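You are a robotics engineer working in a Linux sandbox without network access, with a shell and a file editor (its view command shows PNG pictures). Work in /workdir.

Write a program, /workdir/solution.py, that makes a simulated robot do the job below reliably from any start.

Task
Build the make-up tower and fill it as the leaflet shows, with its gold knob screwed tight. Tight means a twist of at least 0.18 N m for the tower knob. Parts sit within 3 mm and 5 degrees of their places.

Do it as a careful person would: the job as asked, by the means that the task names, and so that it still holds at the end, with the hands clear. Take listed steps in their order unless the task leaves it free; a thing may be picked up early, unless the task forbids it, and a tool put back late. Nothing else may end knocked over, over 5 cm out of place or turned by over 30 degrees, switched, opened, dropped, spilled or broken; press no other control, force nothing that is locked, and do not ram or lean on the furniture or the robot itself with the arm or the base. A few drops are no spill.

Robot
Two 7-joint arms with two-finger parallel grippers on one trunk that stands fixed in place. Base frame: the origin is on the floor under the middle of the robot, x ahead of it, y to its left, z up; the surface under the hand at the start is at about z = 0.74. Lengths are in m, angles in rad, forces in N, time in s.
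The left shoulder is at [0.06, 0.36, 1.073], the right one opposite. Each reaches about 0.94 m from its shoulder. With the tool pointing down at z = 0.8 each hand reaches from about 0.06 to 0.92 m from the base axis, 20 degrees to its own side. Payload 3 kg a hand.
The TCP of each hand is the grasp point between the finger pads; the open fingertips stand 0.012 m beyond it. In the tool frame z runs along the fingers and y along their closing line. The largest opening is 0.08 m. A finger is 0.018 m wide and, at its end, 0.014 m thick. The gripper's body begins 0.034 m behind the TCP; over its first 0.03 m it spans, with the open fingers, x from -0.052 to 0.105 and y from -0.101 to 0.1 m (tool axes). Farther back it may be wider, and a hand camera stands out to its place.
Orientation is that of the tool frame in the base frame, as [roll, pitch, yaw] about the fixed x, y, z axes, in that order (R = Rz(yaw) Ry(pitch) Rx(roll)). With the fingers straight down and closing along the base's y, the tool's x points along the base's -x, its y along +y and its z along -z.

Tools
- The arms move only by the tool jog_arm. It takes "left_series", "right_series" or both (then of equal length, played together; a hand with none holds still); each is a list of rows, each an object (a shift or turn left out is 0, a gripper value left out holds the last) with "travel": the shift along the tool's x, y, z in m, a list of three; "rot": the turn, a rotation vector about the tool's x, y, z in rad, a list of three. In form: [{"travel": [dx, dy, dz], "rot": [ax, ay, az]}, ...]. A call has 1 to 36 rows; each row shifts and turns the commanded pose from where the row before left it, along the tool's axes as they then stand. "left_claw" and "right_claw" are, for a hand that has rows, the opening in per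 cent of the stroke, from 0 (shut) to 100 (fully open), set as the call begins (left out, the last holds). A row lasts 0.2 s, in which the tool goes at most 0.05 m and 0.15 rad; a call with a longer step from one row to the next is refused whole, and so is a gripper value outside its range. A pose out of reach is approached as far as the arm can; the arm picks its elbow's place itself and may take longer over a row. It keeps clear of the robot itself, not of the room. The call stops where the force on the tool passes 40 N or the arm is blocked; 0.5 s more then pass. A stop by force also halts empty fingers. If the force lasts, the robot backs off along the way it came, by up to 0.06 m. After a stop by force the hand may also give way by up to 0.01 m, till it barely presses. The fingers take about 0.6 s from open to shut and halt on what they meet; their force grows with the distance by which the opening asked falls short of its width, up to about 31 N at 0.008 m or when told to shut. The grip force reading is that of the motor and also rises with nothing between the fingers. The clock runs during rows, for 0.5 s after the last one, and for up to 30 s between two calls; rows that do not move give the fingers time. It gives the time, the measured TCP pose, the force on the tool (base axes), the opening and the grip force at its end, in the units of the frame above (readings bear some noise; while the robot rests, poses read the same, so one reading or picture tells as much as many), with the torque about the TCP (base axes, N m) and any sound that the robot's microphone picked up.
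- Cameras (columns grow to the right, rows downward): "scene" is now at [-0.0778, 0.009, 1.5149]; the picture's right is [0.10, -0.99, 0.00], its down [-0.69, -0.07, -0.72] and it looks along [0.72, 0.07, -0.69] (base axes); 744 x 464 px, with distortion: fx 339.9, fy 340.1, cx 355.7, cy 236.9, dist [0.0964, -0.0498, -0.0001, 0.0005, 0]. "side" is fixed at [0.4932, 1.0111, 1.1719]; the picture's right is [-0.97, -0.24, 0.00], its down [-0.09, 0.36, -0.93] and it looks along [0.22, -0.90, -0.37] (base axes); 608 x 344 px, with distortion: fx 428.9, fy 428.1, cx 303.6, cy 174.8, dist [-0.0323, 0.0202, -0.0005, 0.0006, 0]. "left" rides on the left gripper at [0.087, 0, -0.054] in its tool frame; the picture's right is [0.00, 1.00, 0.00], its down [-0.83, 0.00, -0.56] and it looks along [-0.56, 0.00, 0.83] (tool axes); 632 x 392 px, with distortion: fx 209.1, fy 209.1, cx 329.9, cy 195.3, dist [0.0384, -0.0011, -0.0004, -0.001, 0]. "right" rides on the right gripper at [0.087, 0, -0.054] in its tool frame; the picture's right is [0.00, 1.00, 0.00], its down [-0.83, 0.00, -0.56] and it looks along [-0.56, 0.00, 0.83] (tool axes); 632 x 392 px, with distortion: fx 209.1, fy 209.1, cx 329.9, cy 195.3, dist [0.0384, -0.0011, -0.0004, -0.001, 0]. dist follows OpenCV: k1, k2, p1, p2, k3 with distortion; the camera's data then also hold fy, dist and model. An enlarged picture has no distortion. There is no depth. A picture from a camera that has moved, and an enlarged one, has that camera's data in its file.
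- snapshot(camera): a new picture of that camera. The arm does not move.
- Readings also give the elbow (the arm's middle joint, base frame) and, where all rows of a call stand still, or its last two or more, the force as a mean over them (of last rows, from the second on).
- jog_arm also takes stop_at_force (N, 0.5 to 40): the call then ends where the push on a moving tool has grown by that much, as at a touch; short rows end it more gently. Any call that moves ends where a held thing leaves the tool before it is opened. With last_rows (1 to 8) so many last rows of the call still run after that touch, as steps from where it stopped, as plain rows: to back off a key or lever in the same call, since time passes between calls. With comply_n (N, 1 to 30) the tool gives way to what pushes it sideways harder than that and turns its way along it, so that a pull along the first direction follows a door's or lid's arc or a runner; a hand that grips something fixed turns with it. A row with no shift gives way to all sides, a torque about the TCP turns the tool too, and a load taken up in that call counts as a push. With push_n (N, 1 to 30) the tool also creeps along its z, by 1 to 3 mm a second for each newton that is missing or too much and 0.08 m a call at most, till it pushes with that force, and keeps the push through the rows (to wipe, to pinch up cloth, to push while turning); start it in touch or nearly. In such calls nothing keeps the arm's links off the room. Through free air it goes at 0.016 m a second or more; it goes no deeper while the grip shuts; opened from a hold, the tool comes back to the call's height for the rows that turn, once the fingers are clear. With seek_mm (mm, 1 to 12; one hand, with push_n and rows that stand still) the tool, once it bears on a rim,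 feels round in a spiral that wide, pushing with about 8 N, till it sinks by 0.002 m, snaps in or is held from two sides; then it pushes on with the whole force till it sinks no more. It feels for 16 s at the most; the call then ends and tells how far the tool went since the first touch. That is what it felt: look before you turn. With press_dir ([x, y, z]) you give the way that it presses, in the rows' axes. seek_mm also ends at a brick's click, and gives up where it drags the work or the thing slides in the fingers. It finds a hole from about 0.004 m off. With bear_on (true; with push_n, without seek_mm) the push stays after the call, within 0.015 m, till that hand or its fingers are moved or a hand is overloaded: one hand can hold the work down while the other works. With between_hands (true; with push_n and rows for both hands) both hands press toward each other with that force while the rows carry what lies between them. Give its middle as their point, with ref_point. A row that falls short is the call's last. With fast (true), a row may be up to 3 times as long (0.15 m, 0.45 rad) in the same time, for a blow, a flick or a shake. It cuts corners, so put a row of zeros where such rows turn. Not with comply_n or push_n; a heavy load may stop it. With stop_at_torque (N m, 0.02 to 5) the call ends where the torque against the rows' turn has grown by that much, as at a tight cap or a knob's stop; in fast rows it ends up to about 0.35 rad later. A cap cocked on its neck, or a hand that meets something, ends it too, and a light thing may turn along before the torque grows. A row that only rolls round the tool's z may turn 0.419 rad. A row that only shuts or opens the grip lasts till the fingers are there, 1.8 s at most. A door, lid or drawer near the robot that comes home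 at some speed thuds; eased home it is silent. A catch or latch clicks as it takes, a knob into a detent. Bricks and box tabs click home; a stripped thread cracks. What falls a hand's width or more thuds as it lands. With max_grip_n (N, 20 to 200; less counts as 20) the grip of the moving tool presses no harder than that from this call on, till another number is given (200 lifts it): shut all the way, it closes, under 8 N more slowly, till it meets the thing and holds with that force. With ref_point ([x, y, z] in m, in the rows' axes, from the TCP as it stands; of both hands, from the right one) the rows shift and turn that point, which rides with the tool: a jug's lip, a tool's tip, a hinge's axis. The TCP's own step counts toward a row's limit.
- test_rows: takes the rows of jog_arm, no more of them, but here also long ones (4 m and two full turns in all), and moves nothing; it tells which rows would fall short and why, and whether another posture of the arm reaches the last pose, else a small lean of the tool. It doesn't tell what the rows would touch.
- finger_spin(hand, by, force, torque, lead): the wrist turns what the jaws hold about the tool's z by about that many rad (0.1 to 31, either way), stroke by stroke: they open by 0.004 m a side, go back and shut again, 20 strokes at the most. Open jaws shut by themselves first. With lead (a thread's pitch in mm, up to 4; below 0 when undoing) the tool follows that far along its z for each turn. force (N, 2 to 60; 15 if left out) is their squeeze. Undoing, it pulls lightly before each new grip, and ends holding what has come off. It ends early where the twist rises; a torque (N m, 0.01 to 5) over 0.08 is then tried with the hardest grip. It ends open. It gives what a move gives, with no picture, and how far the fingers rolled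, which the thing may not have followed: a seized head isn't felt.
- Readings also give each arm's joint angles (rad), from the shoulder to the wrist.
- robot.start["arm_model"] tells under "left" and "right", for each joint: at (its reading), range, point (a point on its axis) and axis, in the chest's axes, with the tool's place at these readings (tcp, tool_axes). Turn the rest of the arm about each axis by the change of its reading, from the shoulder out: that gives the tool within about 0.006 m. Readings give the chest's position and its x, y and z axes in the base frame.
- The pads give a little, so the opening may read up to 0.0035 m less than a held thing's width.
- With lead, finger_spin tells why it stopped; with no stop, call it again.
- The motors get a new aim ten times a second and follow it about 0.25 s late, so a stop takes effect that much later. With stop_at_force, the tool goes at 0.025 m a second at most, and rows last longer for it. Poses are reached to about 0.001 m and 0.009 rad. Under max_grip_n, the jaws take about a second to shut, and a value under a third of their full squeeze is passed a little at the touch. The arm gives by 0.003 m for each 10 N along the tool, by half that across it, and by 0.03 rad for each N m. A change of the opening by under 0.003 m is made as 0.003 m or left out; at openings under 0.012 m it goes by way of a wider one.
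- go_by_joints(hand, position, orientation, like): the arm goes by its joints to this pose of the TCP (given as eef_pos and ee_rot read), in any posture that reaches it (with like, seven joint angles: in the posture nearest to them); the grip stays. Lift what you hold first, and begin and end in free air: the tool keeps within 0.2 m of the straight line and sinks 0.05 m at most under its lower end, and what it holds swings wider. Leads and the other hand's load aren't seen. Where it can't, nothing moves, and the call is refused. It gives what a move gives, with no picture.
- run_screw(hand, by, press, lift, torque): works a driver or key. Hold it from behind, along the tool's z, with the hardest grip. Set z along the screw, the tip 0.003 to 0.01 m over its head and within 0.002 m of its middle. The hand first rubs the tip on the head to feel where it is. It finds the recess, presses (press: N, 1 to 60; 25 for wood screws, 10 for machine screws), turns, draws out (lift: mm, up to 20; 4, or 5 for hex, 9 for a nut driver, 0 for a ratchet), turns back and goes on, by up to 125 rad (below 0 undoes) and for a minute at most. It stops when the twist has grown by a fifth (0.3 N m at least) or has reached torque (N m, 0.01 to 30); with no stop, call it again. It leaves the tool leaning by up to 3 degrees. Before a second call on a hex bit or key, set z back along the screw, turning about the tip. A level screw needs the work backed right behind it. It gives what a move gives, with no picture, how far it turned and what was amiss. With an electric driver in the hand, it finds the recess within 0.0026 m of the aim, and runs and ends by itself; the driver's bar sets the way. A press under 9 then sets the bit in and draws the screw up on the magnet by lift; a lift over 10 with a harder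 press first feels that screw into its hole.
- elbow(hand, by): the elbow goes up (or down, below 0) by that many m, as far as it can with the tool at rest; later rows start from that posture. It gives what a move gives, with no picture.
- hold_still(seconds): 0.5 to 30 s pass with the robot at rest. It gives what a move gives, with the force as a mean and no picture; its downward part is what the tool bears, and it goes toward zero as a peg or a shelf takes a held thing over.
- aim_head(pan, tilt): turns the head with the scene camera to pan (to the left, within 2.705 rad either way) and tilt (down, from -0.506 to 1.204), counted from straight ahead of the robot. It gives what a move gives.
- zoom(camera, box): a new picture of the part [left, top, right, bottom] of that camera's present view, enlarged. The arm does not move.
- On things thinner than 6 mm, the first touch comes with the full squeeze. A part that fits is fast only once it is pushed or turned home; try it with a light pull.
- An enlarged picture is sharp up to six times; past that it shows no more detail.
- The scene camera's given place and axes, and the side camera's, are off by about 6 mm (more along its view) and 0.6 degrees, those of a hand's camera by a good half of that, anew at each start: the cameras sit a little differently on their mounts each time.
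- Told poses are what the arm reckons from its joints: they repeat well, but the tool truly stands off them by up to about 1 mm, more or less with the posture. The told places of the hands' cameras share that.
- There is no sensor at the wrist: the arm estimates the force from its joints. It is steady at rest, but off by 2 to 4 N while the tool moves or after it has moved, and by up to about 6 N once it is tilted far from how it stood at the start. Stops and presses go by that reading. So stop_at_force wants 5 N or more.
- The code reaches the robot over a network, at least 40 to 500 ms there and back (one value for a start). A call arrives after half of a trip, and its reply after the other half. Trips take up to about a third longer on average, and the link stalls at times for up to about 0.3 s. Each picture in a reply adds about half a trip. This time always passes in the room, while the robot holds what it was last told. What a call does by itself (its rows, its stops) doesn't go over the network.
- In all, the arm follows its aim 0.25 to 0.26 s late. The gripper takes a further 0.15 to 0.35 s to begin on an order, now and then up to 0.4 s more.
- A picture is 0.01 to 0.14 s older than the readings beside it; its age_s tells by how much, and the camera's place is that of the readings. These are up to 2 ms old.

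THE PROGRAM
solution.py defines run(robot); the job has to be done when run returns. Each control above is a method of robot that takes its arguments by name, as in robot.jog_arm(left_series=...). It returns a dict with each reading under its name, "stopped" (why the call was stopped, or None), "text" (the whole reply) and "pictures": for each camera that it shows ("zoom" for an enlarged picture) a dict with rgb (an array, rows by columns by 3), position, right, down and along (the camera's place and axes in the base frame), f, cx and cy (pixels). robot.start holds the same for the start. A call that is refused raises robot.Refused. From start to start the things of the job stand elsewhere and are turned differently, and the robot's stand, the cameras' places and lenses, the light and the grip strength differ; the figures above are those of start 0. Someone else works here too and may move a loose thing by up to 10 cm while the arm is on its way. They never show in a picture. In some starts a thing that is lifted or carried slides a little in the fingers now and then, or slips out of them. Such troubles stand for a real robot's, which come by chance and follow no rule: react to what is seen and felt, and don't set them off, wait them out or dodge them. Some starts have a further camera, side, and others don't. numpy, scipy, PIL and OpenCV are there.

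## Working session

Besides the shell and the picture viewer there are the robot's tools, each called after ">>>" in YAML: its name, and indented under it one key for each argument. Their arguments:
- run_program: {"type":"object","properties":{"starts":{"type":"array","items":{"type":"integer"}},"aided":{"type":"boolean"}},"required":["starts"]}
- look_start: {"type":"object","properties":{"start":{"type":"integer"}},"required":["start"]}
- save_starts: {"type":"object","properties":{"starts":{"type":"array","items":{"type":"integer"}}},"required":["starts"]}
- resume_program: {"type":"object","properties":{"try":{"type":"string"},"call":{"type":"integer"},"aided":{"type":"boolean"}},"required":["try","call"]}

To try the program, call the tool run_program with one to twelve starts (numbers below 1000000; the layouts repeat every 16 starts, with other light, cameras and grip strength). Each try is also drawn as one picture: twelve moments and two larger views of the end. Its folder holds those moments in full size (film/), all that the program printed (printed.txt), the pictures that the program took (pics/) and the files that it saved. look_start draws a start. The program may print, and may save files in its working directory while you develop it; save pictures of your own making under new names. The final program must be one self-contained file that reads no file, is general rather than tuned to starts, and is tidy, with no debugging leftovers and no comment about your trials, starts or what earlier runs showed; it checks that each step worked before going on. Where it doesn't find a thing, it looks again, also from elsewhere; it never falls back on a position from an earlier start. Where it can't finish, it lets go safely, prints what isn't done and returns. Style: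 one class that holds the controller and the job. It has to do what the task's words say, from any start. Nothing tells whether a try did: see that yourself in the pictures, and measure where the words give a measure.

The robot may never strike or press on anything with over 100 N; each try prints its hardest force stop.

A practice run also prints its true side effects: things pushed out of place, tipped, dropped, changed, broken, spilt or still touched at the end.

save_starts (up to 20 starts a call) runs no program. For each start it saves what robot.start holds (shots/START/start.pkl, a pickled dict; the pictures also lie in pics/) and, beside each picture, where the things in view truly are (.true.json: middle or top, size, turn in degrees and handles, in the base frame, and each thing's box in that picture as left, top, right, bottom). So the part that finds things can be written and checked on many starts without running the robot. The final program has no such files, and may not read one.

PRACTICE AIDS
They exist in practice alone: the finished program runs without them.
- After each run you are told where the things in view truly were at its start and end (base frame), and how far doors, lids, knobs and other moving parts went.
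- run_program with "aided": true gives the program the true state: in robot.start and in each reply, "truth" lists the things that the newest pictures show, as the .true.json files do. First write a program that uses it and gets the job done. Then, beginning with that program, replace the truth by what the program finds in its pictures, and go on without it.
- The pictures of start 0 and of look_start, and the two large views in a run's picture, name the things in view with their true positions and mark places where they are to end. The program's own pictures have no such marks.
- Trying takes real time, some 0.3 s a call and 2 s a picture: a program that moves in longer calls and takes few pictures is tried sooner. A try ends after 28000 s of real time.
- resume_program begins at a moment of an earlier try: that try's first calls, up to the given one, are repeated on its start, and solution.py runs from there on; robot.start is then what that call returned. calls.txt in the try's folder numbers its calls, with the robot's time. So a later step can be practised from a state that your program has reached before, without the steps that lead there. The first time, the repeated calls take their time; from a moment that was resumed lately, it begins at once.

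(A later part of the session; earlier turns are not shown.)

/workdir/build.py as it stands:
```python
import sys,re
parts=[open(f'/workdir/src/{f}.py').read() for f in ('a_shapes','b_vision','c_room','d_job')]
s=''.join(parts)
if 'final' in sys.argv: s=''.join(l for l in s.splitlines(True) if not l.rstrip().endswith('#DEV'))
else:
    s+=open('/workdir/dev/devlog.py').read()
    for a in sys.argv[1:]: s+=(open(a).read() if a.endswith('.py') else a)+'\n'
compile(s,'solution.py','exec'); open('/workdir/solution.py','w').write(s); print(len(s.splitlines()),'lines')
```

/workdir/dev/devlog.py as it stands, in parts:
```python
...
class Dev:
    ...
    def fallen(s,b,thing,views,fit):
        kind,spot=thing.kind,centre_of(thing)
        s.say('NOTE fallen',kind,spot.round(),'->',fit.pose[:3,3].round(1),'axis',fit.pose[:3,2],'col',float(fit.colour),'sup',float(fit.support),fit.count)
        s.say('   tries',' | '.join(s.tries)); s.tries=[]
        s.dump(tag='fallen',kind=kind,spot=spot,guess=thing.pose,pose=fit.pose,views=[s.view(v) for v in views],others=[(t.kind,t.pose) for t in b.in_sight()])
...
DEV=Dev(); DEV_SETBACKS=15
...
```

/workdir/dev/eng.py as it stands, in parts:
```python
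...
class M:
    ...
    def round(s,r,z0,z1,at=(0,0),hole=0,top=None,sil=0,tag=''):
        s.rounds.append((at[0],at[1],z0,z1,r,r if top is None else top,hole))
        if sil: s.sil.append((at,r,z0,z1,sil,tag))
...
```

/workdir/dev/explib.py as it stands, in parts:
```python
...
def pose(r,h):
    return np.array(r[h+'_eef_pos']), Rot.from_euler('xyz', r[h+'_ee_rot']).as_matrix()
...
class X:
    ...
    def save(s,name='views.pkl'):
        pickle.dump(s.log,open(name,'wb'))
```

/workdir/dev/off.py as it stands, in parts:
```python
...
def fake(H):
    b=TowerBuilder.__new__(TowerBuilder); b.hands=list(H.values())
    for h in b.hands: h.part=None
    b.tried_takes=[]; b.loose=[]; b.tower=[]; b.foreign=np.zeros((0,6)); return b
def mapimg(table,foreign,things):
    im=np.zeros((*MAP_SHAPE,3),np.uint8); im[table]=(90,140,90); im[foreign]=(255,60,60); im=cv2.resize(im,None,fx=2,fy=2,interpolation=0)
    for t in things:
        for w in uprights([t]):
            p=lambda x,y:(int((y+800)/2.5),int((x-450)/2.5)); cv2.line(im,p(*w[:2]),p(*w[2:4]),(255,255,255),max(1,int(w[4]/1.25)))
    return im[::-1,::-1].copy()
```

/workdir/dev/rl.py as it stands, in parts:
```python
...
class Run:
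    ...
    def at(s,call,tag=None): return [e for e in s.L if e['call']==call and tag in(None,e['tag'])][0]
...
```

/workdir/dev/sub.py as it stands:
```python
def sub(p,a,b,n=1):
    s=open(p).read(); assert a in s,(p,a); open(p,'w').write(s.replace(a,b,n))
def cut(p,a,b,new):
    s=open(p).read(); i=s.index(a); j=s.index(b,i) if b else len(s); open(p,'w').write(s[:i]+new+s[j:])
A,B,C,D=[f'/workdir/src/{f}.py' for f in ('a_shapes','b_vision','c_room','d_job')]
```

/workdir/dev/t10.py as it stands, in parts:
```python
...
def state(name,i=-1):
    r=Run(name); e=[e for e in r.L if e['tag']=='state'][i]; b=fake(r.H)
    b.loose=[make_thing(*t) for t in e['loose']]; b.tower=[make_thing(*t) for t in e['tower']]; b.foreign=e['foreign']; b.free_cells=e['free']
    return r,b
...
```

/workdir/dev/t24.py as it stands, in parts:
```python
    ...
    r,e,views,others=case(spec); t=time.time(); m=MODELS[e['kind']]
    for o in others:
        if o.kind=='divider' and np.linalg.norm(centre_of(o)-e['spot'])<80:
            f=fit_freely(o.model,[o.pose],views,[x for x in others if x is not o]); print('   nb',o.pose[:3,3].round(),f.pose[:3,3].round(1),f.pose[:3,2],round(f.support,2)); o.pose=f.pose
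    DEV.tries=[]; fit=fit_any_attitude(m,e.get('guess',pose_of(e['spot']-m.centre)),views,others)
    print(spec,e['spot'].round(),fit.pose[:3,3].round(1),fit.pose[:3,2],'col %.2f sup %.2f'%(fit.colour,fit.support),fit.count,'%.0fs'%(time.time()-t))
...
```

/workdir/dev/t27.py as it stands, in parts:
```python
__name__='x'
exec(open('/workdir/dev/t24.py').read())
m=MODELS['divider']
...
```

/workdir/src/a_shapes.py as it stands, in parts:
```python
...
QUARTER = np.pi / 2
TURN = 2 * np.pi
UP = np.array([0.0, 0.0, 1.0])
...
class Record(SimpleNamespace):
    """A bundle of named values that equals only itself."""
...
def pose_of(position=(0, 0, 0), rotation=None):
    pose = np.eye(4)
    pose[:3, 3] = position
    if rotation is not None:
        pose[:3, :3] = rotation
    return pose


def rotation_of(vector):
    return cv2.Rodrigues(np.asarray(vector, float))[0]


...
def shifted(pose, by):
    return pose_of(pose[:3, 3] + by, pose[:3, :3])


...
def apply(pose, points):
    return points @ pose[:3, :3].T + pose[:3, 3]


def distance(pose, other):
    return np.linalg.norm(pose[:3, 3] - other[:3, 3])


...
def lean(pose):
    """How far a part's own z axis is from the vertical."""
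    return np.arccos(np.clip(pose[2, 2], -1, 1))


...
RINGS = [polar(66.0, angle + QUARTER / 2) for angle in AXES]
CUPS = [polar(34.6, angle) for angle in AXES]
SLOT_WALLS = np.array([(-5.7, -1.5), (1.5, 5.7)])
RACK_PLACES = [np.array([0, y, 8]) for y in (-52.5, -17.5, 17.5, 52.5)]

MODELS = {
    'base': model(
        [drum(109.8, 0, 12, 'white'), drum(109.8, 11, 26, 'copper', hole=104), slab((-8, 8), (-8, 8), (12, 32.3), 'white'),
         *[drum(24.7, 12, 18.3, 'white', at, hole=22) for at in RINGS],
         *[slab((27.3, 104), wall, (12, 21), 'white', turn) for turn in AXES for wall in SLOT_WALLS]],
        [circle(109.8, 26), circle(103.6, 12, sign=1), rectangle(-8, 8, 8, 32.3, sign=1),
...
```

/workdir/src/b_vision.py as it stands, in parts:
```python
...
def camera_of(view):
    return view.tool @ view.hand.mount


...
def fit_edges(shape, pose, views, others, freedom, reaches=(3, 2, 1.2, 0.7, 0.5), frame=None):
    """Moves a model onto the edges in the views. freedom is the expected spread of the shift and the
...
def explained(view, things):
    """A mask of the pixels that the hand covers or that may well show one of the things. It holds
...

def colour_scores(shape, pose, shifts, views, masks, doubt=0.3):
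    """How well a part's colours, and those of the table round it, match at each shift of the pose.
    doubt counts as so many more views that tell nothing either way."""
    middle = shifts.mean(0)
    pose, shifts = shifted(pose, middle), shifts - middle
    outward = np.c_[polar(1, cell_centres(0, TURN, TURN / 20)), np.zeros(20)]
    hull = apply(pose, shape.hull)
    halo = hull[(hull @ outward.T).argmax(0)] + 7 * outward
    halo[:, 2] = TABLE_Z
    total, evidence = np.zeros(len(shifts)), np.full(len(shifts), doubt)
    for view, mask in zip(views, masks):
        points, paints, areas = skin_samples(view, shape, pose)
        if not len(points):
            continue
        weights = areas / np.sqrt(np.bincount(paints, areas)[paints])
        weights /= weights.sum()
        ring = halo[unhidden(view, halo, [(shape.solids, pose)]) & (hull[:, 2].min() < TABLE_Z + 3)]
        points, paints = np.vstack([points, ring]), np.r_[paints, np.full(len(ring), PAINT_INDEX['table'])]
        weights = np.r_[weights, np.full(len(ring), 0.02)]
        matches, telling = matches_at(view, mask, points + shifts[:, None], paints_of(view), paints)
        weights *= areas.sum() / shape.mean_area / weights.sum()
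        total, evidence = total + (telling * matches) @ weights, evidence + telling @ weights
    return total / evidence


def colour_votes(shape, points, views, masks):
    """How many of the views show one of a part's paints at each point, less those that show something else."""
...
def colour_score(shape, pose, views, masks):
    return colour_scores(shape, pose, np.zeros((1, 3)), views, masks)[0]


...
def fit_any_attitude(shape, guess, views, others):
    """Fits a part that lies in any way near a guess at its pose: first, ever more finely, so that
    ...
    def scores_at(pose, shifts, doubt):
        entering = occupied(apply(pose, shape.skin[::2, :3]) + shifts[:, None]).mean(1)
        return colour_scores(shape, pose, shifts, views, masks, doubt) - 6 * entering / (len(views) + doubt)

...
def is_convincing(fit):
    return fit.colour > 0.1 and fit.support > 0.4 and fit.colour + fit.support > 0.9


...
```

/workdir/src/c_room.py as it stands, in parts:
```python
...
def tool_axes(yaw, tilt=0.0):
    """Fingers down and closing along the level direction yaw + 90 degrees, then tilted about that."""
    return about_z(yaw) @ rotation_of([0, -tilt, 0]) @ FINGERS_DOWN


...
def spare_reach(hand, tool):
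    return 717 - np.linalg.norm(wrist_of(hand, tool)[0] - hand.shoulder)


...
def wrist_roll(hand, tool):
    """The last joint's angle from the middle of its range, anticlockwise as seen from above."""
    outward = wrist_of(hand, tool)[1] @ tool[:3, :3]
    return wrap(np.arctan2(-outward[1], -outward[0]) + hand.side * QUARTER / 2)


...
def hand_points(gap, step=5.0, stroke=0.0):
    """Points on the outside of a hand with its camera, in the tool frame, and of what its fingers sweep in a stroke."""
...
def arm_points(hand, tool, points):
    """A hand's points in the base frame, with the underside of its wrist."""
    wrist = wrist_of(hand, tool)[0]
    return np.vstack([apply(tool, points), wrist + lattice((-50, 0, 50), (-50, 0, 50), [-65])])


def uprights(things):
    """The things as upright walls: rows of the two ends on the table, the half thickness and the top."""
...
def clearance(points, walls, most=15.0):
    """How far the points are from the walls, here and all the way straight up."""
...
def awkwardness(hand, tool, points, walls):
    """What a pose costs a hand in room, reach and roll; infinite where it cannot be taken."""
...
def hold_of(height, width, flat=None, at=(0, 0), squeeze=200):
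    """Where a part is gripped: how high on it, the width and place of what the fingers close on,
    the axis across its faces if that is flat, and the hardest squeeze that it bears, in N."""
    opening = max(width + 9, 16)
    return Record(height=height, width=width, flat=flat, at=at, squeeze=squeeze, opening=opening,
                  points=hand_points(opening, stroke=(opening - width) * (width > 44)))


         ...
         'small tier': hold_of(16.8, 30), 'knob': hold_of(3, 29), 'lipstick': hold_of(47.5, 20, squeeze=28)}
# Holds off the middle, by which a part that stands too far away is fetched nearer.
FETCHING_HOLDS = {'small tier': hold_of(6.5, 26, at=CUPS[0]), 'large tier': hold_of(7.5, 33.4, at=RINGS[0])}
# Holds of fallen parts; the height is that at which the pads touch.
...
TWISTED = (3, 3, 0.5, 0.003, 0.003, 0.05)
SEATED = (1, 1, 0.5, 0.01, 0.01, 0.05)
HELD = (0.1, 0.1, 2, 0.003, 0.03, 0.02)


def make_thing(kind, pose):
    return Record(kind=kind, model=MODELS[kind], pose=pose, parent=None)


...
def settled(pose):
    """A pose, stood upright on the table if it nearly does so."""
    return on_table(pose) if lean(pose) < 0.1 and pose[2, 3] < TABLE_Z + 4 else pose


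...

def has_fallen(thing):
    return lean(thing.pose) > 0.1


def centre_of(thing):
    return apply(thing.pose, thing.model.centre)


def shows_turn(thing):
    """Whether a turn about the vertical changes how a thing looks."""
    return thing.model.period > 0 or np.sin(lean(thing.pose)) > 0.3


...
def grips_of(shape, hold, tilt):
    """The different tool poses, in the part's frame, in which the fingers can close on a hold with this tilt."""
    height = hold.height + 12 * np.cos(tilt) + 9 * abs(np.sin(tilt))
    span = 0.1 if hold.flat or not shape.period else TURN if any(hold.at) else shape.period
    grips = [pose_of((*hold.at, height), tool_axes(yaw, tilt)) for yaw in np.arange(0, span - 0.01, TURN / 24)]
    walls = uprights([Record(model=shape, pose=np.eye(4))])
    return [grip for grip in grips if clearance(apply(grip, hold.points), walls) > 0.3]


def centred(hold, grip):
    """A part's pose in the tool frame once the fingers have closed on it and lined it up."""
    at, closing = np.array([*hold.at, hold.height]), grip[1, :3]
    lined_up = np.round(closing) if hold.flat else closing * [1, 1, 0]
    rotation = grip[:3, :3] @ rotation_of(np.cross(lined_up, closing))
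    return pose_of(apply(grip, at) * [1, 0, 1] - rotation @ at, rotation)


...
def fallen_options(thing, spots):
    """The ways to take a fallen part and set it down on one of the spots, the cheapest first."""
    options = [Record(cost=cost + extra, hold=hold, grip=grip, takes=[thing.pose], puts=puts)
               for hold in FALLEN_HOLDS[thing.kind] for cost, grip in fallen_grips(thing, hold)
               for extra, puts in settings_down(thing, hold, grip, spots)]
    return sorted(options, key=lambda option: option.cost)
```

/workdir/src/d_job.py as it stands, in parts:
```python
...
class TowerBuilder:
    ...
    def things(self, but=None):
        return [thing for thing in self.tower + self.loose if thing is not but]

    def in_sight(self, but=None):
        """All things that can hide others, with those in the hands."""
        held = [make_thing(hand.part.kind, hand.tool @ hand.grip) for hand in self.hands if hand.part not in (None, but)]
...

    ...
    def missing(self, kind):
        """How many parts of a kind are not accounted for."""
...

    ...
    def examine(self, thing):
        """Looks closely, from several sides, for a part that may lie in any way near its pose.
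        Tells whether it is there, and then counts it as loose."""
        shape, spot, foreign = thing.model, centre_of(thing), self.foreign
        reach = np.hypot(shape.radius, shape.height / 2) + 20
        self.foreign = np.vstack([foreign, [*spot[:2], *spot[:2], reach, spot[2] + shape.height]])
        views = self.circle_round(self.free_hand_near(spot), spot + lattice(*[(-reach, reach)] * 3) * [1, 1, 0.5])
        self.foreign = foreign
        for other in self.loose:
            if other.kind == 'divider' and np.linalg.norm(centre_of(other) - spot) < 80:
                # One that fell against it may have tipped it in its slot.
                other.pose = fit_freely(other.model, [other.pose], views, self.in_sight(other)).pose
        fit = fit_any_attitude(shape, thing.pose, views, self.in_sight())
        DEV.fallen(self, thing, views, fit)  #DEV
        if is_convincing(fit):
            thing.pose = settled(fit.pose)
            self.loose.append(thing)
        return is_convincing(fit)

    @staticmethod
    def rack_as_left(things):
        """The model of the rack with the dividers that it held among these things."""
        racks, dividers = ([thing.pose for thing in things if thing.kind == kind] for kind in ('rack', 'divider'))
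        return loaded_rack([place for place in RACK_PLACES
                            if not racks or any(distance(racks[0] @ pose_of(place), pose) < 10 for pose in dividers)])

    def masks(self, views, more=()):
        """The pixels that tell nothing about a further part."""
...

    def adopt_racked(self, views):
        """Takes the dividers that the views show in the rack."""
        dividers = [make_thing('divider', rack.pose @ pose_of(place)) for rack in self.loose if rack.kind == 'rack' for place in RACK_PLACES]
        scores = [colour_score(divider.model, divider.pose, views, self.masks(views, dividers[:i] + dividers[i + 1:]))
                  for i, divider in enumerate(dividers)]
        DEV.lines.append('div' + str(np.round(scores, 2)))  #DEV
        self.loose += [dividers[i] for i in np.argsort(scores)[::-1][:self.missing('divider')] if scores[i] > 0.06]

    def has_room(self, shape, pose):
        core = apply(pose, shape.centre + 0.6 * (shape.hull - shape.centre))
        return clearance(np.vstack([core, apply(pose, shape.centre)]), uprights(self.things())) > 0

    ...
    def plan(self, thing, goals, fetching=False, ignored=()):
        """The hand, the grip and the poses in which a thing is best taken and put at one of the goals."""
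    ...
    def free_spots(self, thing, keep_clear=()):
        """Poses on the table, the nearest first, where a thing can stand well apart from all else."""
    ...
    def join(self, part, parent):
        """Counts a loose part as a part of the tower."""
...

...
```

```bash
cd /workdir && cat > dev/t28.py <<'E'
__name__='x'
exec(open('/workdir/dev/t10.py').read())
r,b=state('022_start1')
DEV.calls=0
th=[t for t in b.loose if t.kind=='divider'][0]
for t in b.loose: print(t.kind,t.pose[:3,3].round(),t.pose[:3,2].round(2))
e=r.at(413,'fallen'); th=[t for t in b.loose if t.kind=='divider' and has_fallen(t)][0]; th.pose=e['pose']; print(th.pose)
spots=b.free_spots(th); print([s[:3,3] for s in spots])
opts=fallen_options(th,spots); print(len(opts))
walls=b.walls(th)
for o in opts[:400]:
    if o.cost<25 and o.puts:
        for h in b.hands[:1]:
            tool=th.pose@o.grip
            pts=arm_points(h,tool,o.hold.points)
            print(round(o.cost,1),o.hold.height,o.hold.flat,'lean',round(lean(tool@np.diag([1,-1,-1,1])),2),'spare',round(spare_reach(h,tool)),'roll',round(wrist_roll(h,tool),2),'clr',round(clearance(pts,walls),1),'minz',round(pts[:,2].min()-740,1),awkwardness(h,tool,o.hold.points,walls),min(awkwardness(h,p@o.grip,o.hold.points,walls) for p in o.puts))
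p=b.plan(th,spots)
if p.cost<np.inf: DEV.plan(b,p)
E
python dev/t28.py | head -70
```

```text
large tier [839. 235. 740.] [ 0. -0.  1.]
small tier [ 697. -546.  740.] [-0.  0.  1.]
rack [646. 318. 740.] [0. 0. 1.]
divider [842. 482. 742.] [-0.7   0.71 -0.01]
divider [647. 335. 748.] [0. 0. 1.]
divider [799. 398. 740.] [-0.  0.  1.]
column [ 719. -310.  741.] [-0.  0.  1.]
pot [786. 105. 741.] [0. 0. 1.]
pot [608. 177. 741.] [-0.  0.  1.]
pot [682. 144. 741.] [-0.  0.  1.]
pot [716. 444. 740.] [-0.  0.  1.]
lipstick [ 807. -245.  741.] [-0. -0.  1.]
lipstick [ 889. -324.  741.] [-0. -0.  1.]
lipstick [ 593. -469.  740.] [-0.  0.  1.]
lipstick [ 612. -149.  741.] [-0. -0.  1.]
bottle [ 785. -327.  742.] [-0.  0.  1.]
bottle [ 652. -382.  740.] [ 0. -0.  1.]
bottle [ 705. -374.  742.] [-0.  0.  1.]
bottle [ 775. -438.  741.] [0. 0. 1.]
knob [ 653. -237.  741.] [-0. -0.  1.]
[[ -0.379  -0.015  -0.925 806.483]
 [ -0.926   0.008   0.379 487.382]
 [  0.001   1.     -0.017 742.865]
 [  0.      0.      0.      1.   ]]
[array([787.5, 497.5, 740. ]), array([827.5, 497.5, 740. ]), array([867.5, 497.5, 740. ]), array([907.5, 497.5, 740. ])]
816
5.1 20 x lean 0.8 spare 126 roll -0.33 clr -18.8 minz -39.4 inf 1.8985799833855004
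5.1 26 x lean 0.8 spare 131 roll -0.34 clr -19.5 minz -39.5 inf 1.420695320074822
5.1 20 x lean 0.7 spare 123 roll -0.2 clr -17.6 minz -28.3 inf 3.340267893557546
5.2 20 x lean 0.9 spare 128 roll -0.47 clr -19.5 minz -50.1 inf 1.6200501708057002
5.2 26 x lean 0.7 spare 127 roll -0.21 clr -18.8 minz -28.4 inf 1.827011211935345
5.2 26 x lean 0.9 spare 132 roll -0.48 clr -19.8 minz -50.2 inf 1.5055692311234927
5.2 32 x lean 0.8 spare 135 roll -0.35 clr -19.4 minz -39.6 inf 1.121858283220929
5.3 32 x lean 0.7 spare 132 roll -0.22 clr -18.2 minz -28.5 inf 1.1425674752719313
5.3 32 x lean 0.9 spare 137 roll 2.65 clr -19.8 minz -12.3 inf 3.1078181982339097
5.3 32 x lean 0.9 spare 137 roll -0.49 clr -19.8 minz -50.3 inf 1.3942123525122248
5.4 26 x lean 0.6 spare 123 roll -0.11 clr -17.7 minz -17.0 inf 3.3937815688054522
5.4 20 x lean 1.0 spare 129 roll 2.5 clr -19.8 minz -18.4 inf inf
5.4 20 x lean 1.0 spare 129 roll -0.64 clr -19.8 minz -60.2 inf 1.773996342099374
5.4 26 x lean 1.0 spare 133 roll 2.49 clr -19.8 minz -18.5 inf 1.7489610714280472
5.4 26 x lean 1.0 spare 133 roll -0.65 clr -19.8 minz -60.3 inf 1.4990084802840993
5.5 32 x lean 0.6 spare 127 roll -0.12 clr -18.4 minz -17.1 inf 1.7869793662586209
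5.5 32 x lean 1.0 spare 138 roll 2.49 clr -19.6 minz -18.6 inf 0.24889043438454808
5.5 32 x lean 1.0 spare 138 roll -0.66 clr -19.6 minz -60.4 inf 0.5367987264182561
5.7 20 x lean 0.8 spare 128 roll -0.32 clr -19.3 minz -35.0 inf 1.5917013512902738
5.7 26 x lean 0.8 spare 133 roll -0.33 clr -19.8 minz -35.1 inf 1.2705183522806194
5.7 20 x lean 0.7 spare 125 roll -0.2 clr -15.6 minz -23.8 inf 3.015549788939734
5.8 20 x lean 0.9 spare 130 roll -0.47 clr -19.8 minz -45.7 inf 1.3277638220649224
5.8 26 x lean 0.7 spare 129 roll -0.21 clr -19.0 minz -23.9 inf 1.6416902173832089
5.8 26 x lean 0.9 spare 135 roll -0.48 clr -19.7 minz -45.8 inf 1.2132112858365225
5.8 32 x lean 0.8 spare 137 roll -0.34 clr -18.8 minz -35.2 inf 0.8329113844316584
5.8 20 x lean 1.1 spare 129 roll 2.33 clr -19.8 minz -24.8 inf 0.346281892371699
5.8 20 x lean 1.1 spare 129 roll -0.81 clr -19.8 minz -69.8 inf 1.1342302712058188
5.9 26 x lean 1.1 spare 133 roll 2.32 clr -19.8 minz -24.9 inf 4.79253389364056e-05
5.9 26 x lean 1.1 spare 133 roll -0.82 clr -19.8 minz -69.9 inf 0.40496703292330966
5.9 14 x lean 0.9 spare 126 roll -0.46 clr -19.8 minz -45.6 inf 1.6154215108755707
5.9 32 x lean 0.7 spare 134 roll -0.22 clr -17.0 minz -24.0 inf 1.0017078570223548
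5.9 32 x lean 0.9 spare 139 roll 2.66 clr -19.4 minz -7.9 inf 2.8409914015517184
5.9 32 x lean 0.9 spare 139 roll -0.49 clr -19.4 minz -45.9 inf 1.1018015302421114
5.9 32 x lean 0.5 spare 121 roll -0.03 clr -18.2 minz -12.6 inf 3.2987945859545458
6.0 32 x lean 1.1 spare 138 roll 2.31 clr -19.2 minz -25.0 inf 6.669120528470287e-05
6.0 32 x lean 1.1 spare 138 roll -0.83 clr -19.2 minz -70.0 inf 0.35770860151430656
6.0 26 x lean 0.6 spare 124 roll -0.1 clr -17.2 minz -12.5 inf 3.3280190835441337
6.0 20 x lean 1.0 spare 132 roll 2.51 clr -19.4 minz -14.1 inf 2.8740232852174517
6.0 20 x lean 1.0 spare 132 roll -0.63 clr -19.4 minz -56.0 inf 1.3684945194446752
6.0 26 x lean 1.0 spare 136 roll 2.5 clr -19.4 minz -14.2 inf 1.3742897651939137
6.0 26 x lean 1.0 spare 136 roll -0.64 clr -19.4 minz -56.1 inf 1.3715892345055618
6.1 32 x lean 0.6 spare 129 roll -0.11 clr -17.3 minz -12.6 inf 1.8517572515193024
6.1 14 x lean 1.0 spare 127 roll -0.62 clr -19.5 minz -55.9 inf 1.3653644643295022
6.1 32 x lean 1.0 spare 141 roll 2.49 clr -18.6 minz -14.4 inf 0.0004561535095867145Traceback (most recent call last):
  File "/workdir/dev/t28.py", line 18, in <module>
    if p.cost<np.inf: DEV.plan(b,p)
                      ~~~~~~~~^^^^^
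  File "<string>", line 45, in plan
  File "<string>", line 16, in say
BrokenPipeError: [Errno 32] Broken pipe
Exception ignored on flushing sys.stdout:
BrokenPipeError: [Errno 32] Broken pipe
```

```bash
cd /workdir && cat > dev/t28.py <<'E'
__name__='x'
exec(open('/workdir/dev/t10.py').read())
r,b=state('022_start1')
DEV.calls=0
e=r.at(413,'fallen'); th=[t for t in b.loose if t.kind=='divider' and has_fallen(t)][0]; th.pose=e['pose']
spots=b.free_spots(th)
opts=fallen_options(th,spots)
walls=b.walls(th)
rows=[]
for o in opts:
    if o.cost<25 and o.puts:
        for h in b.hands[:1]:
            tool=th.pose@o.grip
            pts=arm_points(h,tool,o.hold.points)
            if pts[:,2].min()>739:
                c=[clearance(pts,w[None]) for w in walls]; i=np.argmin(c)
                rows.append((round(c[i],1),round(o.cost,1),o.hold.height,o.hold.flat,'lean',round(lean(tool@np.diag([1,-1,-1,1])),2),'roll',round(wrist_roll(h,tool),2),walls[i].round().tolist(),round(min(awkwardness(h,p@o.grip,o.hold.points,walls) for p in o.puts),1)))
for x in sorted(rows,key=lambda r:-r[0])[:12]: print(*x)
m=[e for e in r.L if e['tag']=='map'][-1]
Image.fromarray(mapimg(m['table'],m['foreign'],b.things())).save('/workdir/pics/x.png')
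E
python dev/t28.py
```

```text
-5.3 7.6 32 x lean 0.5 roll -0.02 [716.0, 444.0, 716.0, 444.0, 22.0, 780.0] 3.3
-14.1 7.0 32 x lean 0.9 roll 2.67 [716.0, 444.0, 716.0, 444.0, 22.0, 780.0] 2.3
```

View /workdir/pics/x.png

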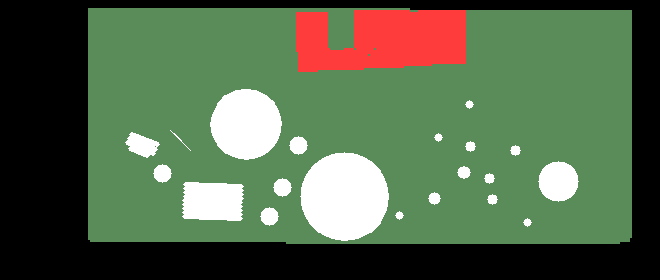

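```bash
cd /workdir && python - <<'E'
import sys
sys.path.insert(0,'dev')
from sub import *
# nearness weighting
sub(B,'''def colour_scores(shape, pose, shifts, views, masks, doubt=0.3):
    """How well a part's colours, and those of the table round it, match at each shift of the pose.
    doubt counts as so many more views that tell nothing either way."""
    middle = shifts.mean(0)
    pose, shifts = shifted(pose, middle), shifts - middle
''','''def colour_scores(shape, pose, shifts, views, masks, doubt=0.3, spot=None):
    """How well a part's colours, and those of the table round it, match at each shift of the pose.
    doubt counts as so many more views that tell nothing either way. With a spot, a view counts
    by how much larger the part looks than it would there."""
    middle = shifts.mean(0)
    pose, shifts = shifted(pose, middle), shifts - middle
''')
sub(B,'''        total, evidence = total + (telling * matches) @ weights, evidence + telling @ weights
    return total / evidence


def colour_votes''','''        if spot is not None:
            eye = camera_of(view)[:3, 3]
            telling = telling * np.sum((spot - eye) ** 2) / np.sum((points + shifts[:, None] - eye) ** 2, -1)
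        total, evidence = total + (telling * matches) @ weights, evidence + telling @ weights
    return total / evidence


def colour_votes''')
sub(B,"colour_scores(shape, pose, shifts, views, masks, doubt) - 6","colour_scores(shape, pose, shifts, views, masks, doubt, spot) - 6")
# tipped dividers
sub(A,'''RACK_PLACES = [np.array([0, y, 8]) for y in (-52.5, -17.5, 17.5, 52.5)]
''','''RACK_PLACES = [np.array([0, y, 8]) for y in (-52.5, -17.5, 17.5, 52.5)]
# How a divider can stand in a slot: upright, or tipped to either side.
SLOT_STANCES = [np.eye(4)] + [pose_of(6 * UP, rotation_of([angle, 0, 0])) @ pose_of(-5.5 * UP) for angle in (-0.21, 0.21)]
''')
sub(C,'''def has_fallen(thing):
    return lean(thing.pose) > 0.1
''','''def has_fallen(thing):
    return lean(thing.pose) > (0.3 if thing.kind == 'divider' else 0.1)
''')
sub(C,'''SEATED = (1, 1, 0.5, 0.01, 0.01, 0.05)
''','''SEATED = (1, 1, 0.5, 0.01, 0.01, 0.05)
IN_SLOT = (1.5, 1, 0.5, 0.01, 0.005, 0.02)
''')
cut(D,"    def adopt_racked(self, views):","    def has_room",'''    def slots(self):
        """An upright divider for each of the rack's slots."""
        return [make_thing('divider', rack.pose @ pose_of(place)) for rack in self.loose if rack.kind == 'rack' for place in RACK_PLACES]

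    def adopt_racked(self, views, spot=None):
        """Finds anew the dividers that stand in the rack's slots, or in those near a spot."""
        slots, shape, found = self.slots(), MODELS['divider'], []
        rest = [thing for thing in self.in_sight() if not any(stands_in(thing, slot.pose) for slot in slots)]
        for slot in slots:
            if spot is None or np.linalg.norm(centre_of(slot) - spot) < 80:
                self.loose = [thing for thing in self.loose if not stands_in(thing, slot.pose)]
                others = rest + [other for other in slots if other is not slot]
                masks = [explained(view, others) for view in views]
                fits = [fit_edges(shape, slot.pose @ stance, views, others, IN_SLOT, (2, 1.2, 0.7), slot.pose) for stance in SLOT_STANCES]
                for fit in fits:
                    fit.colour = colour_score(shape, fit.pose, views, masks)
                DEV.lines.append('|'.join(f'{100 * fit.colour:.0f}/{100 * fit.support:.0f}' for fit in fits))  #DEV
                fits = [fit for fit in fits if fit.colour > -0.1 and fit.support > 0.68]
                found += sorted(fits, key=lambda fit: fit.support)[-1:]
        found.sort(key=lambda fit: -fit.support - fit.colour)
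        self.loose += [make_thing('divider', fit.pose) for fit in found[:self.missing('divider')]]

''')
sub(C,'''def shows_turn(thing):''','''def stands_in(thing, slot):
    return thing.kind == 'divider' and not has_fallen(thing) and distance(thing.pose, slot) < 8


def shows_turn(thing):''')
cut(D,"        for other in self.loose:\n            if other.kind == 'divider' and np.linalg.norm(centre_of(other)","    @staticmethod",'''        self.adopt_racked(views, spot)
        if not self.missing(thing.kind):
            return True
        fit = fit_any_attitude(shape, thing.pose, views, self.in_sight())
        DEV.fallen(self, thing, views, fit)  #DEV
        there = is_convincing(fit) and fit.colour > 0.2
        if there:
            thing.pose = settled(fit.pose)
            self.loose.append(thing)
        return there

''')
# end hold
sub(C,'''# Holds off the middle, by which a part that stands too far away is fetched nearer.
FETCHING_HOLDS = {'small tier': hold_of(6.5, 26, at=CUPS[0]), 'large tier': hold_of(7.5, 33.4, at=RINGS[0])}''',
'''# Holds by which a part that stands too far away, or too close to another, is fetched to a better place.
FETCHING_HOLDS = {'small tier': hold_of(6.5, 26, at=CUPS[0]), 'large tier': hold_of(7.5, 33.4, at=RINGS[0]), 'divider': hold_of(14, 70, 'x')}''')
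cut(C,"    span = 0.1 if hold.flat","\n\ndef centred",'''    span = 0.1 if hold.flat or not shape.period else TURN if any(hold.at) else shape.period
    grips = [pose_of((*hold.at, height), tool_axes(yaw + QUARTER * (hold.flat == 'x'), tilt)) for yaw in np.arange(0, span - 0.01, TURN / 24)]
    walls, points = uprights([Record(model=shape, pose=np.eye(4))]), hand_points(hold.opening)
    return [grip for grip in grips if clearance(apply(grip, points), walls) > 0.3]
''')
s=open('dev/t24.py').read()
i=s.index("    for o in others:"); j=s.index("    DEV.tries=[]; fit=")
s=s[:i]+"""    b=fake(r.H); b.loose=list(others); DEV.lines=[]; b.adopt_racked(views,e['spot']); others=b.loose
    if DEV.lines: print('   slots',*DEV.lines,'missing',b.missing('divider'))
"""+s[j:]
open('dev/t24.py','w').write(s)
E
cat dev/t26.py; python dev/dg.py 022_start[23] | cut -c1-1500
```

```text
# survey regression on recorded views
exec(open('/workdir/dev/rl.py').read())
import sys
for pat in sys.argv[1:]:
  for d in sorted(glob.glob('/workdir/runs/'+pat+'*')):
    r=Run(os.path.basename(d)); S=[e for e in r.L if e['tag']=='survey']; e=S[0]; b=fake(r.H); views=[r.view(v) for v in e['views']]; t=time.time()
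    b.find_standing(views,[]); old=[make_thing(*o) for o in e['loose']]
    dev=[min([distance(t.pose,o.pose) for o in old if o.kind==t.kind],default=99) for t in b.loose]
    print(d[-11:],len(old),len(b.loose),'%.1f'%max(dev),'%.0fs'%(time.time()-t),' '.join(DEV.lines)); DEV.lines=[]
start2  potL. basL. divL DROP@659,412,855
  !121 the divider has slipped out of the fingers [F174 div 684,401,748 z1.0 0.50/0.76] divL. divL DROP@673,379,855 !216 [F270 div 696,352,743 z0.0 0.95/0.69] [F282 div 716,347,784 z-0.5 0.42/0.23] [F294 div 679,409,754 z1.0 0.40/0.40] [F306 div 683,399,793 z-1.0 0.39/0.71]
  !306 there is no way to take the divider to its place [F358 div 721,316,744 z0.1 0.85/0.37] [F373 div 669,-20,761 z0.0 0.09/0.26] [F387 div 583,140,791 z-0.7 -0.39/0.32] potL. divL{1.6>1.6,0.4>0.4}
  !411 a pot has been moved [F465 div 696,351,742 z0.0 0.95/0.73] [F480 div 668,-23,763 z0.0 0.17/0.28] divL{2.9>1.9,1.0>0.1}(-2.7) [F515 div 772,464,742 z0.0 0.95/0.82] divL{1.6>1.6,0.0>0.0}. [F547 div 773,614,742 z-0.0 0.95/0.85] divL{1.6>1.6,0.0>0.0}. [F579 div 808,462,743 z-0.0 0.95/0.75] divL{1.6>1.6,0.0>0.0}. [F611 div 768,572,743 z-0.0 0.95/0.88] divL{1.6>0.0,0.5>1.1}(1.2) [F645 div 827,472,741 z1.0 0.90/0.96] divL{1.6>1.6,0.0>0.0}. [F677 div 778,572,742 z-0.0 0.95/0.83] divL{1.6>1.6,0.3>0.0}(-2.7) [F709 div 738,614,743 z-0.0 0.95/0.89] divL{1.6>1.6,0.0>0.0}. [F741 div 737,612,743 z-0.0 0.95/0.85] divL{1.6>1.6,0.0>0.0}. [F774 div 783,590,743 z-0.0 0.95/0.80] divL{1.6>0.0,0.5>1.1}. [F807 div 763,557,741 z1.0 0.79/0.91] divL. divL DROP@827,471,820
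  !848 the divider has slipped out of the fingers [F902 div 846,452,741 z1.0 0.89/0.86] [F917 div 653,-23,761 z0.0 0.00/0.39] [F931 div 847,452,741 z1.0 0.63/0.51] divL~0.2. divL~0.2
  !967 the divider is not where it was [F1021 div 729,40,779 z0.7 -0.18/0.39] [F1033 div 716,44,803 z-0.6 -0.28/0.36] [F1045 div 725,85,759 z0.1 0.18/0.33] [F1057 div 739,37,804 z-1.0 -0.05/0.52]
  !1057 no divider is to be seen [F1108 div 738,39,775 z0.9 -0.29/0.40] [F1121 div 736,35,763 z1.0 -0.16/0.49] [F1135 div 729,13,760 z-0.1 0.19/0.31] [F1147 div 736,18,780 z0.8 -0.37/0.32] !1147 [F1199 div 736,33,760 z1.0 -0.17/0.42] [F1211 div 722,41,783 z0.6 -0.22/0.43] [F1225 div 703,18,754 z0.1 0.19/0.25] [F1237 div 707,23,756 z-0.0 0.00/0.28] !1237 [F1291 div 740,28,753 z1.0 0.00/0.65] [F1303 div 760,38,804 z-0.6 -0.19/0.48] [F1317 div 749,24,762 z-0.0 0.24/0.20] [F1329 div 666,-34,753 z1.0 -0.03/0.76] !1329 [F1380 div 749,27,788 z-0.7 -0.19/0.54] [F1392 div 730,40,781 z0.8 -0.22/0.36] [F1404 div 684,60,760 z0.1 0.19/0.43] [F1418 div 738,29,752 z1.0 -0.01/0.66] !1418 [F1471 pot 585,160,741 z1.0 0.78/0.89] [F1484 div 748,40,793 z0.0 -0.32/0.49] [F1497 div 730,42,782 z0.6 -0.27/0.34] [F1511 div 704,29,761 z0.1 0.09/0.31] [F1523 div 739,23,812 z-1.0 -0.31/0.32] !1523 [F1574 div 751,38,788 z0.2 -0.25/0.50] [F1586 div 754,40,811 z-0.6 -0.34/0.50] [F1600 div 706,-13,722 z1.0 -0.05/0.47] [F1612 div 760,26,757 z-0.0 -0.23/0.36] !1612 [F1664 div 734,28,757 z1.0 -0.12/0.49] [F1676 div 763,37,794 z-0.3 -0.25/0.44] [F1690 div 745,22,787 z0.2 -0.37/0.33] [F1702 div 721,2,763 z-0.0 0.19/0.33] !1702 [F1755 div 747,29,787 z-0.7 -0.13/0.45] [F1767 div 738,29,754 z1.0 0.00/0.77] [F1779 div 761,62,758 z0.1 0.10/0.28] [F1793 div 684,-34,759 z0.0 0.21/0.27] !1793
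start3  potL. botR. basR. divL DROP@677,292,855
  !124 the divider has slipped out of the fingers [F179 div 676,301,762 z0.1 0.78/0.59] divL{1.4>1.6,0.1>0.0}
  !186 the divider is not where it was [F241 div 676,302,765 z0.1 0.79/0.50] divL{1.4>1.9,0.2>0.2}(4.9) [F274 div 698,488,743 z-0.0 0.95/0.73] divL{1.6>0.0,0.5>1.1}. [F306 div 693,498,741 z1.0 0.77/0.83] divL. divL DROP@680,290,855
  !347 the divider has slipped out of the fingers [F371 div 679,288,749 z1.0 0.75/0.91] divL.
  !400 there is no way to take the divider to its place !410 !414 !418 !432 !449 !456 !460 [F509 div 679,289,749 z1.0 0.78/0.79] !509 !526
```

```bash
cd /workdir && grep -n "SLOT_STANCES\|def stands_in\|def slots\|spot=None\|'divider': hold_of(14" src/*.py && python build.py && (N=1 python dev/t24.py 022_start1:194 022_start3:179 022_start3:241 022_start2:306 022_start2:931 022_start1:327 > /tmp/a.txt 2>&1 &  python dev/t26.py '017_start3[248]' '020_start' > /tmp/b.txt 2>&1; wait); cat /tmp/a.txt; cut -c1-330 /tmp/b.txt
```

```text
src/a_shapes.py:232:SLOT_STANCES = [np.eye(4)] + [pose_of(6 * UP, rotation_of([angle, 0, 0])) @ pose_of(-5.5 * UP) for angle in (-0.21, 0.21)]
src/b_vision.py:316:def colour_scores(shape, pose, shifts, views, masks, doubt=0.3, spot=None):
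src/c_room.py:233:FETCHING_HOLDS = {'small tier': hold_of(6.5, 26, at=CUPS[0]), 'large tier': hold_of(7.5, 33.4, at=RINGS[0]), 'divider': hold_of(14, 70, 'x')}
src/c_room.py:287:def stands_in(thing, slot):
src/d_job.py:386:    def slots(self):
src/d_job.py:390:    def adopt_racked(self, views, spot=None):
src/d_job.py:399:                fits = [fit_edges(shape, slot.pose @ stance, views, others, IN_SLOT, (2, 1.2, 0.7), slot.pose) for stance in SLOT_STANCES]
2091 lines
022_start1:194 [718. 247. 757.] [710.3 227.7 766.4] [0.187 0.982 0.009] col 0.79 sup 0.62 290 11s
   slots 72/87|62/28|28/20 78/30|73/23|90/79 66/87|-10/25|31/32 -74/34|-86/22|-77/21 missing 1
022_start3:179 [672. 287. 764.] [675.4 297.5 750.2] [ 0.077 -0.676  0.733] col 0.65 sup 0.82 296 10s
   slots 73/87|61/27|33/20 77/28|75/26|90/80 63/87|-17/22|42/31 -74/32|-85/29|-78/15 missing 1
022_start3:241 [668. 287. 764.] [675.5 297.4 750.2] [ 0.074 -0.672  0.737] col 0.66 sup 0.80 299 10s
   slots 80/73|59/31|54/35 -76/41|-81/42|-80/24 -73/36|-86/44|-78/27 missing 1
022_start2:306 [682. 418. 821.] [676.4 411.2 766.9] [ 0.292 -0.024  0.956] col 0.15 sup 0.35 368 9s
022_start2:931 [878. 432. 771.] [842.7 449.1 741.1] [0.061 0.074 0.995] col -0.08 sup 0.69 335 10s
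   slots -90/34|-88/28|-93/22 missing 1
022_start1:327 [707. 242. 756.] [713.5 222.6 749.8] [ 0.18   0.983 -0.024] col 0.75 sup 0.72 362 10s
017_start32 22 22 0.3 17s bas83/89 (59/47) lar73/85 (73/85) sma69/83 (13/36) rac52/97 (52/96) 42/94|23/49|43/23 38/96|20/51|-1/70 25/96|-0/56|-9/70 39/97|7/71|3/63 col73/90 (11/43) pot74/87 pot78/76 pot79/73 pot78/74 (75/52) lip60/77 lip56/78 lip51/82 lip58/73 bot68/88 bot69/87 bot66/87 bot64/88 kno70/92 (69/90)
017_start34 22 22 0.5 17s bas83/90 (67/46) lar81/90 (80/88) sma62/81 (15/38) rac42/93 (43/90) 33/92|-15/32|-34/61 34/96|-23/34|-31/68 17/93|-13/46|-13/49 22/94|-19/32|1/51 col59/86 (3/28) pot79/83 pot81/80 pot78/82 pot74/80 lip69/74 lip55/82 lip55/66 lip43/67 bot67/84 bot64/86 bot69/80 bot57/80 kno69/92
017_start38 22 22 0.6 16s bas78/84 (58/67) lar69/69 (68/69) sma64/82 (25/19) rac47/92 (47/91) 35/89|-6/29|-36/63 35/94|-17/24|-16/62 25/96|-15/28|-5/40 31/93|23/14|12/28 col73/96 (73/95) pot76/75 pot77/64 pot67/74 pot73/54 lip60/85 lip54/77 lip46/84 lip58/57 bot66/91 bot66/88 bot67/87 bot67/86 kno70/91
020_start34 22 22 0.5 16s bas84/91 (68/47) lar83/89 (64/46) sma62/81 (17/41) rac44/93 (44/91) 34/88|-15/47|-35/56 36/96|-24/42|-31/68 15/99|-22/39|-2/49 24/92|-12/20|0/42 col61/90 (5/44) pot80/84 pot78/84 pot82/81 pot76/81 (60/49) lip64/82 lip51/84 lip54/67 lip43/71 bot71/83 bot66/87 bot65/85 bot63/84 kno68/85 (68/85)
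020_start38 22 22 0.6 15s bas81/88 (63/67) lar71/84 (56/40) sma63/80 (24/12) rac46/91 (46/90) 35/86|-3/27|-36/61 34/94|-11/17|-9/56 24/96|-7/31|-5/42 32/91|21/11|16/30 col72/92 (71/92) pot76/86 pot80/80 pot76/73 pot69/73 (69/68) lip58/80 lip62/67 lip45/80 lip50/75 bot70/88 bot67/90 bot67/88 bot66/86 kno66/89
020_start39 21 20 3.9 13s bas83/88 (59/47) lar72/88 (57/48) sma50/66 (60/56) rac50/93 (51/88) 36/99|18/39|3/44 31/90|6/48|8/61 41/93|36/56|33/29 50/87|28/18|29/48 col74/89 (47/41) pot85/84 pot83/83 pot80/63 pot64/78 lip48/60 lip49/51 bot55/73 bot54/70 bot48/71 bot55/47 kno62/67
020_start44 22 22 0.3 15s bas80/84 (57/48) lar79/89 (78/89) sma55/70 (8/20) rac52/97 (51/97) 47/93|33/51|29/38 37/93|15/35|8/50 31/97|7/46|-8/57 42/99|23/51|0/64 col75/73 (13/31) pot82/80 pot75/77 pot68/70 pot60/75 lip52/67 lip42/71 lip53/60 lip46/65 bot53/88 bot55/81 bot61/68 bot50/64 kno67/70 (26/42)
```

```bash
cd /workdir && python build.py "DEV_SETBACKS=8" && cp -r src bak/src_023
```

```text
2092 lines
```

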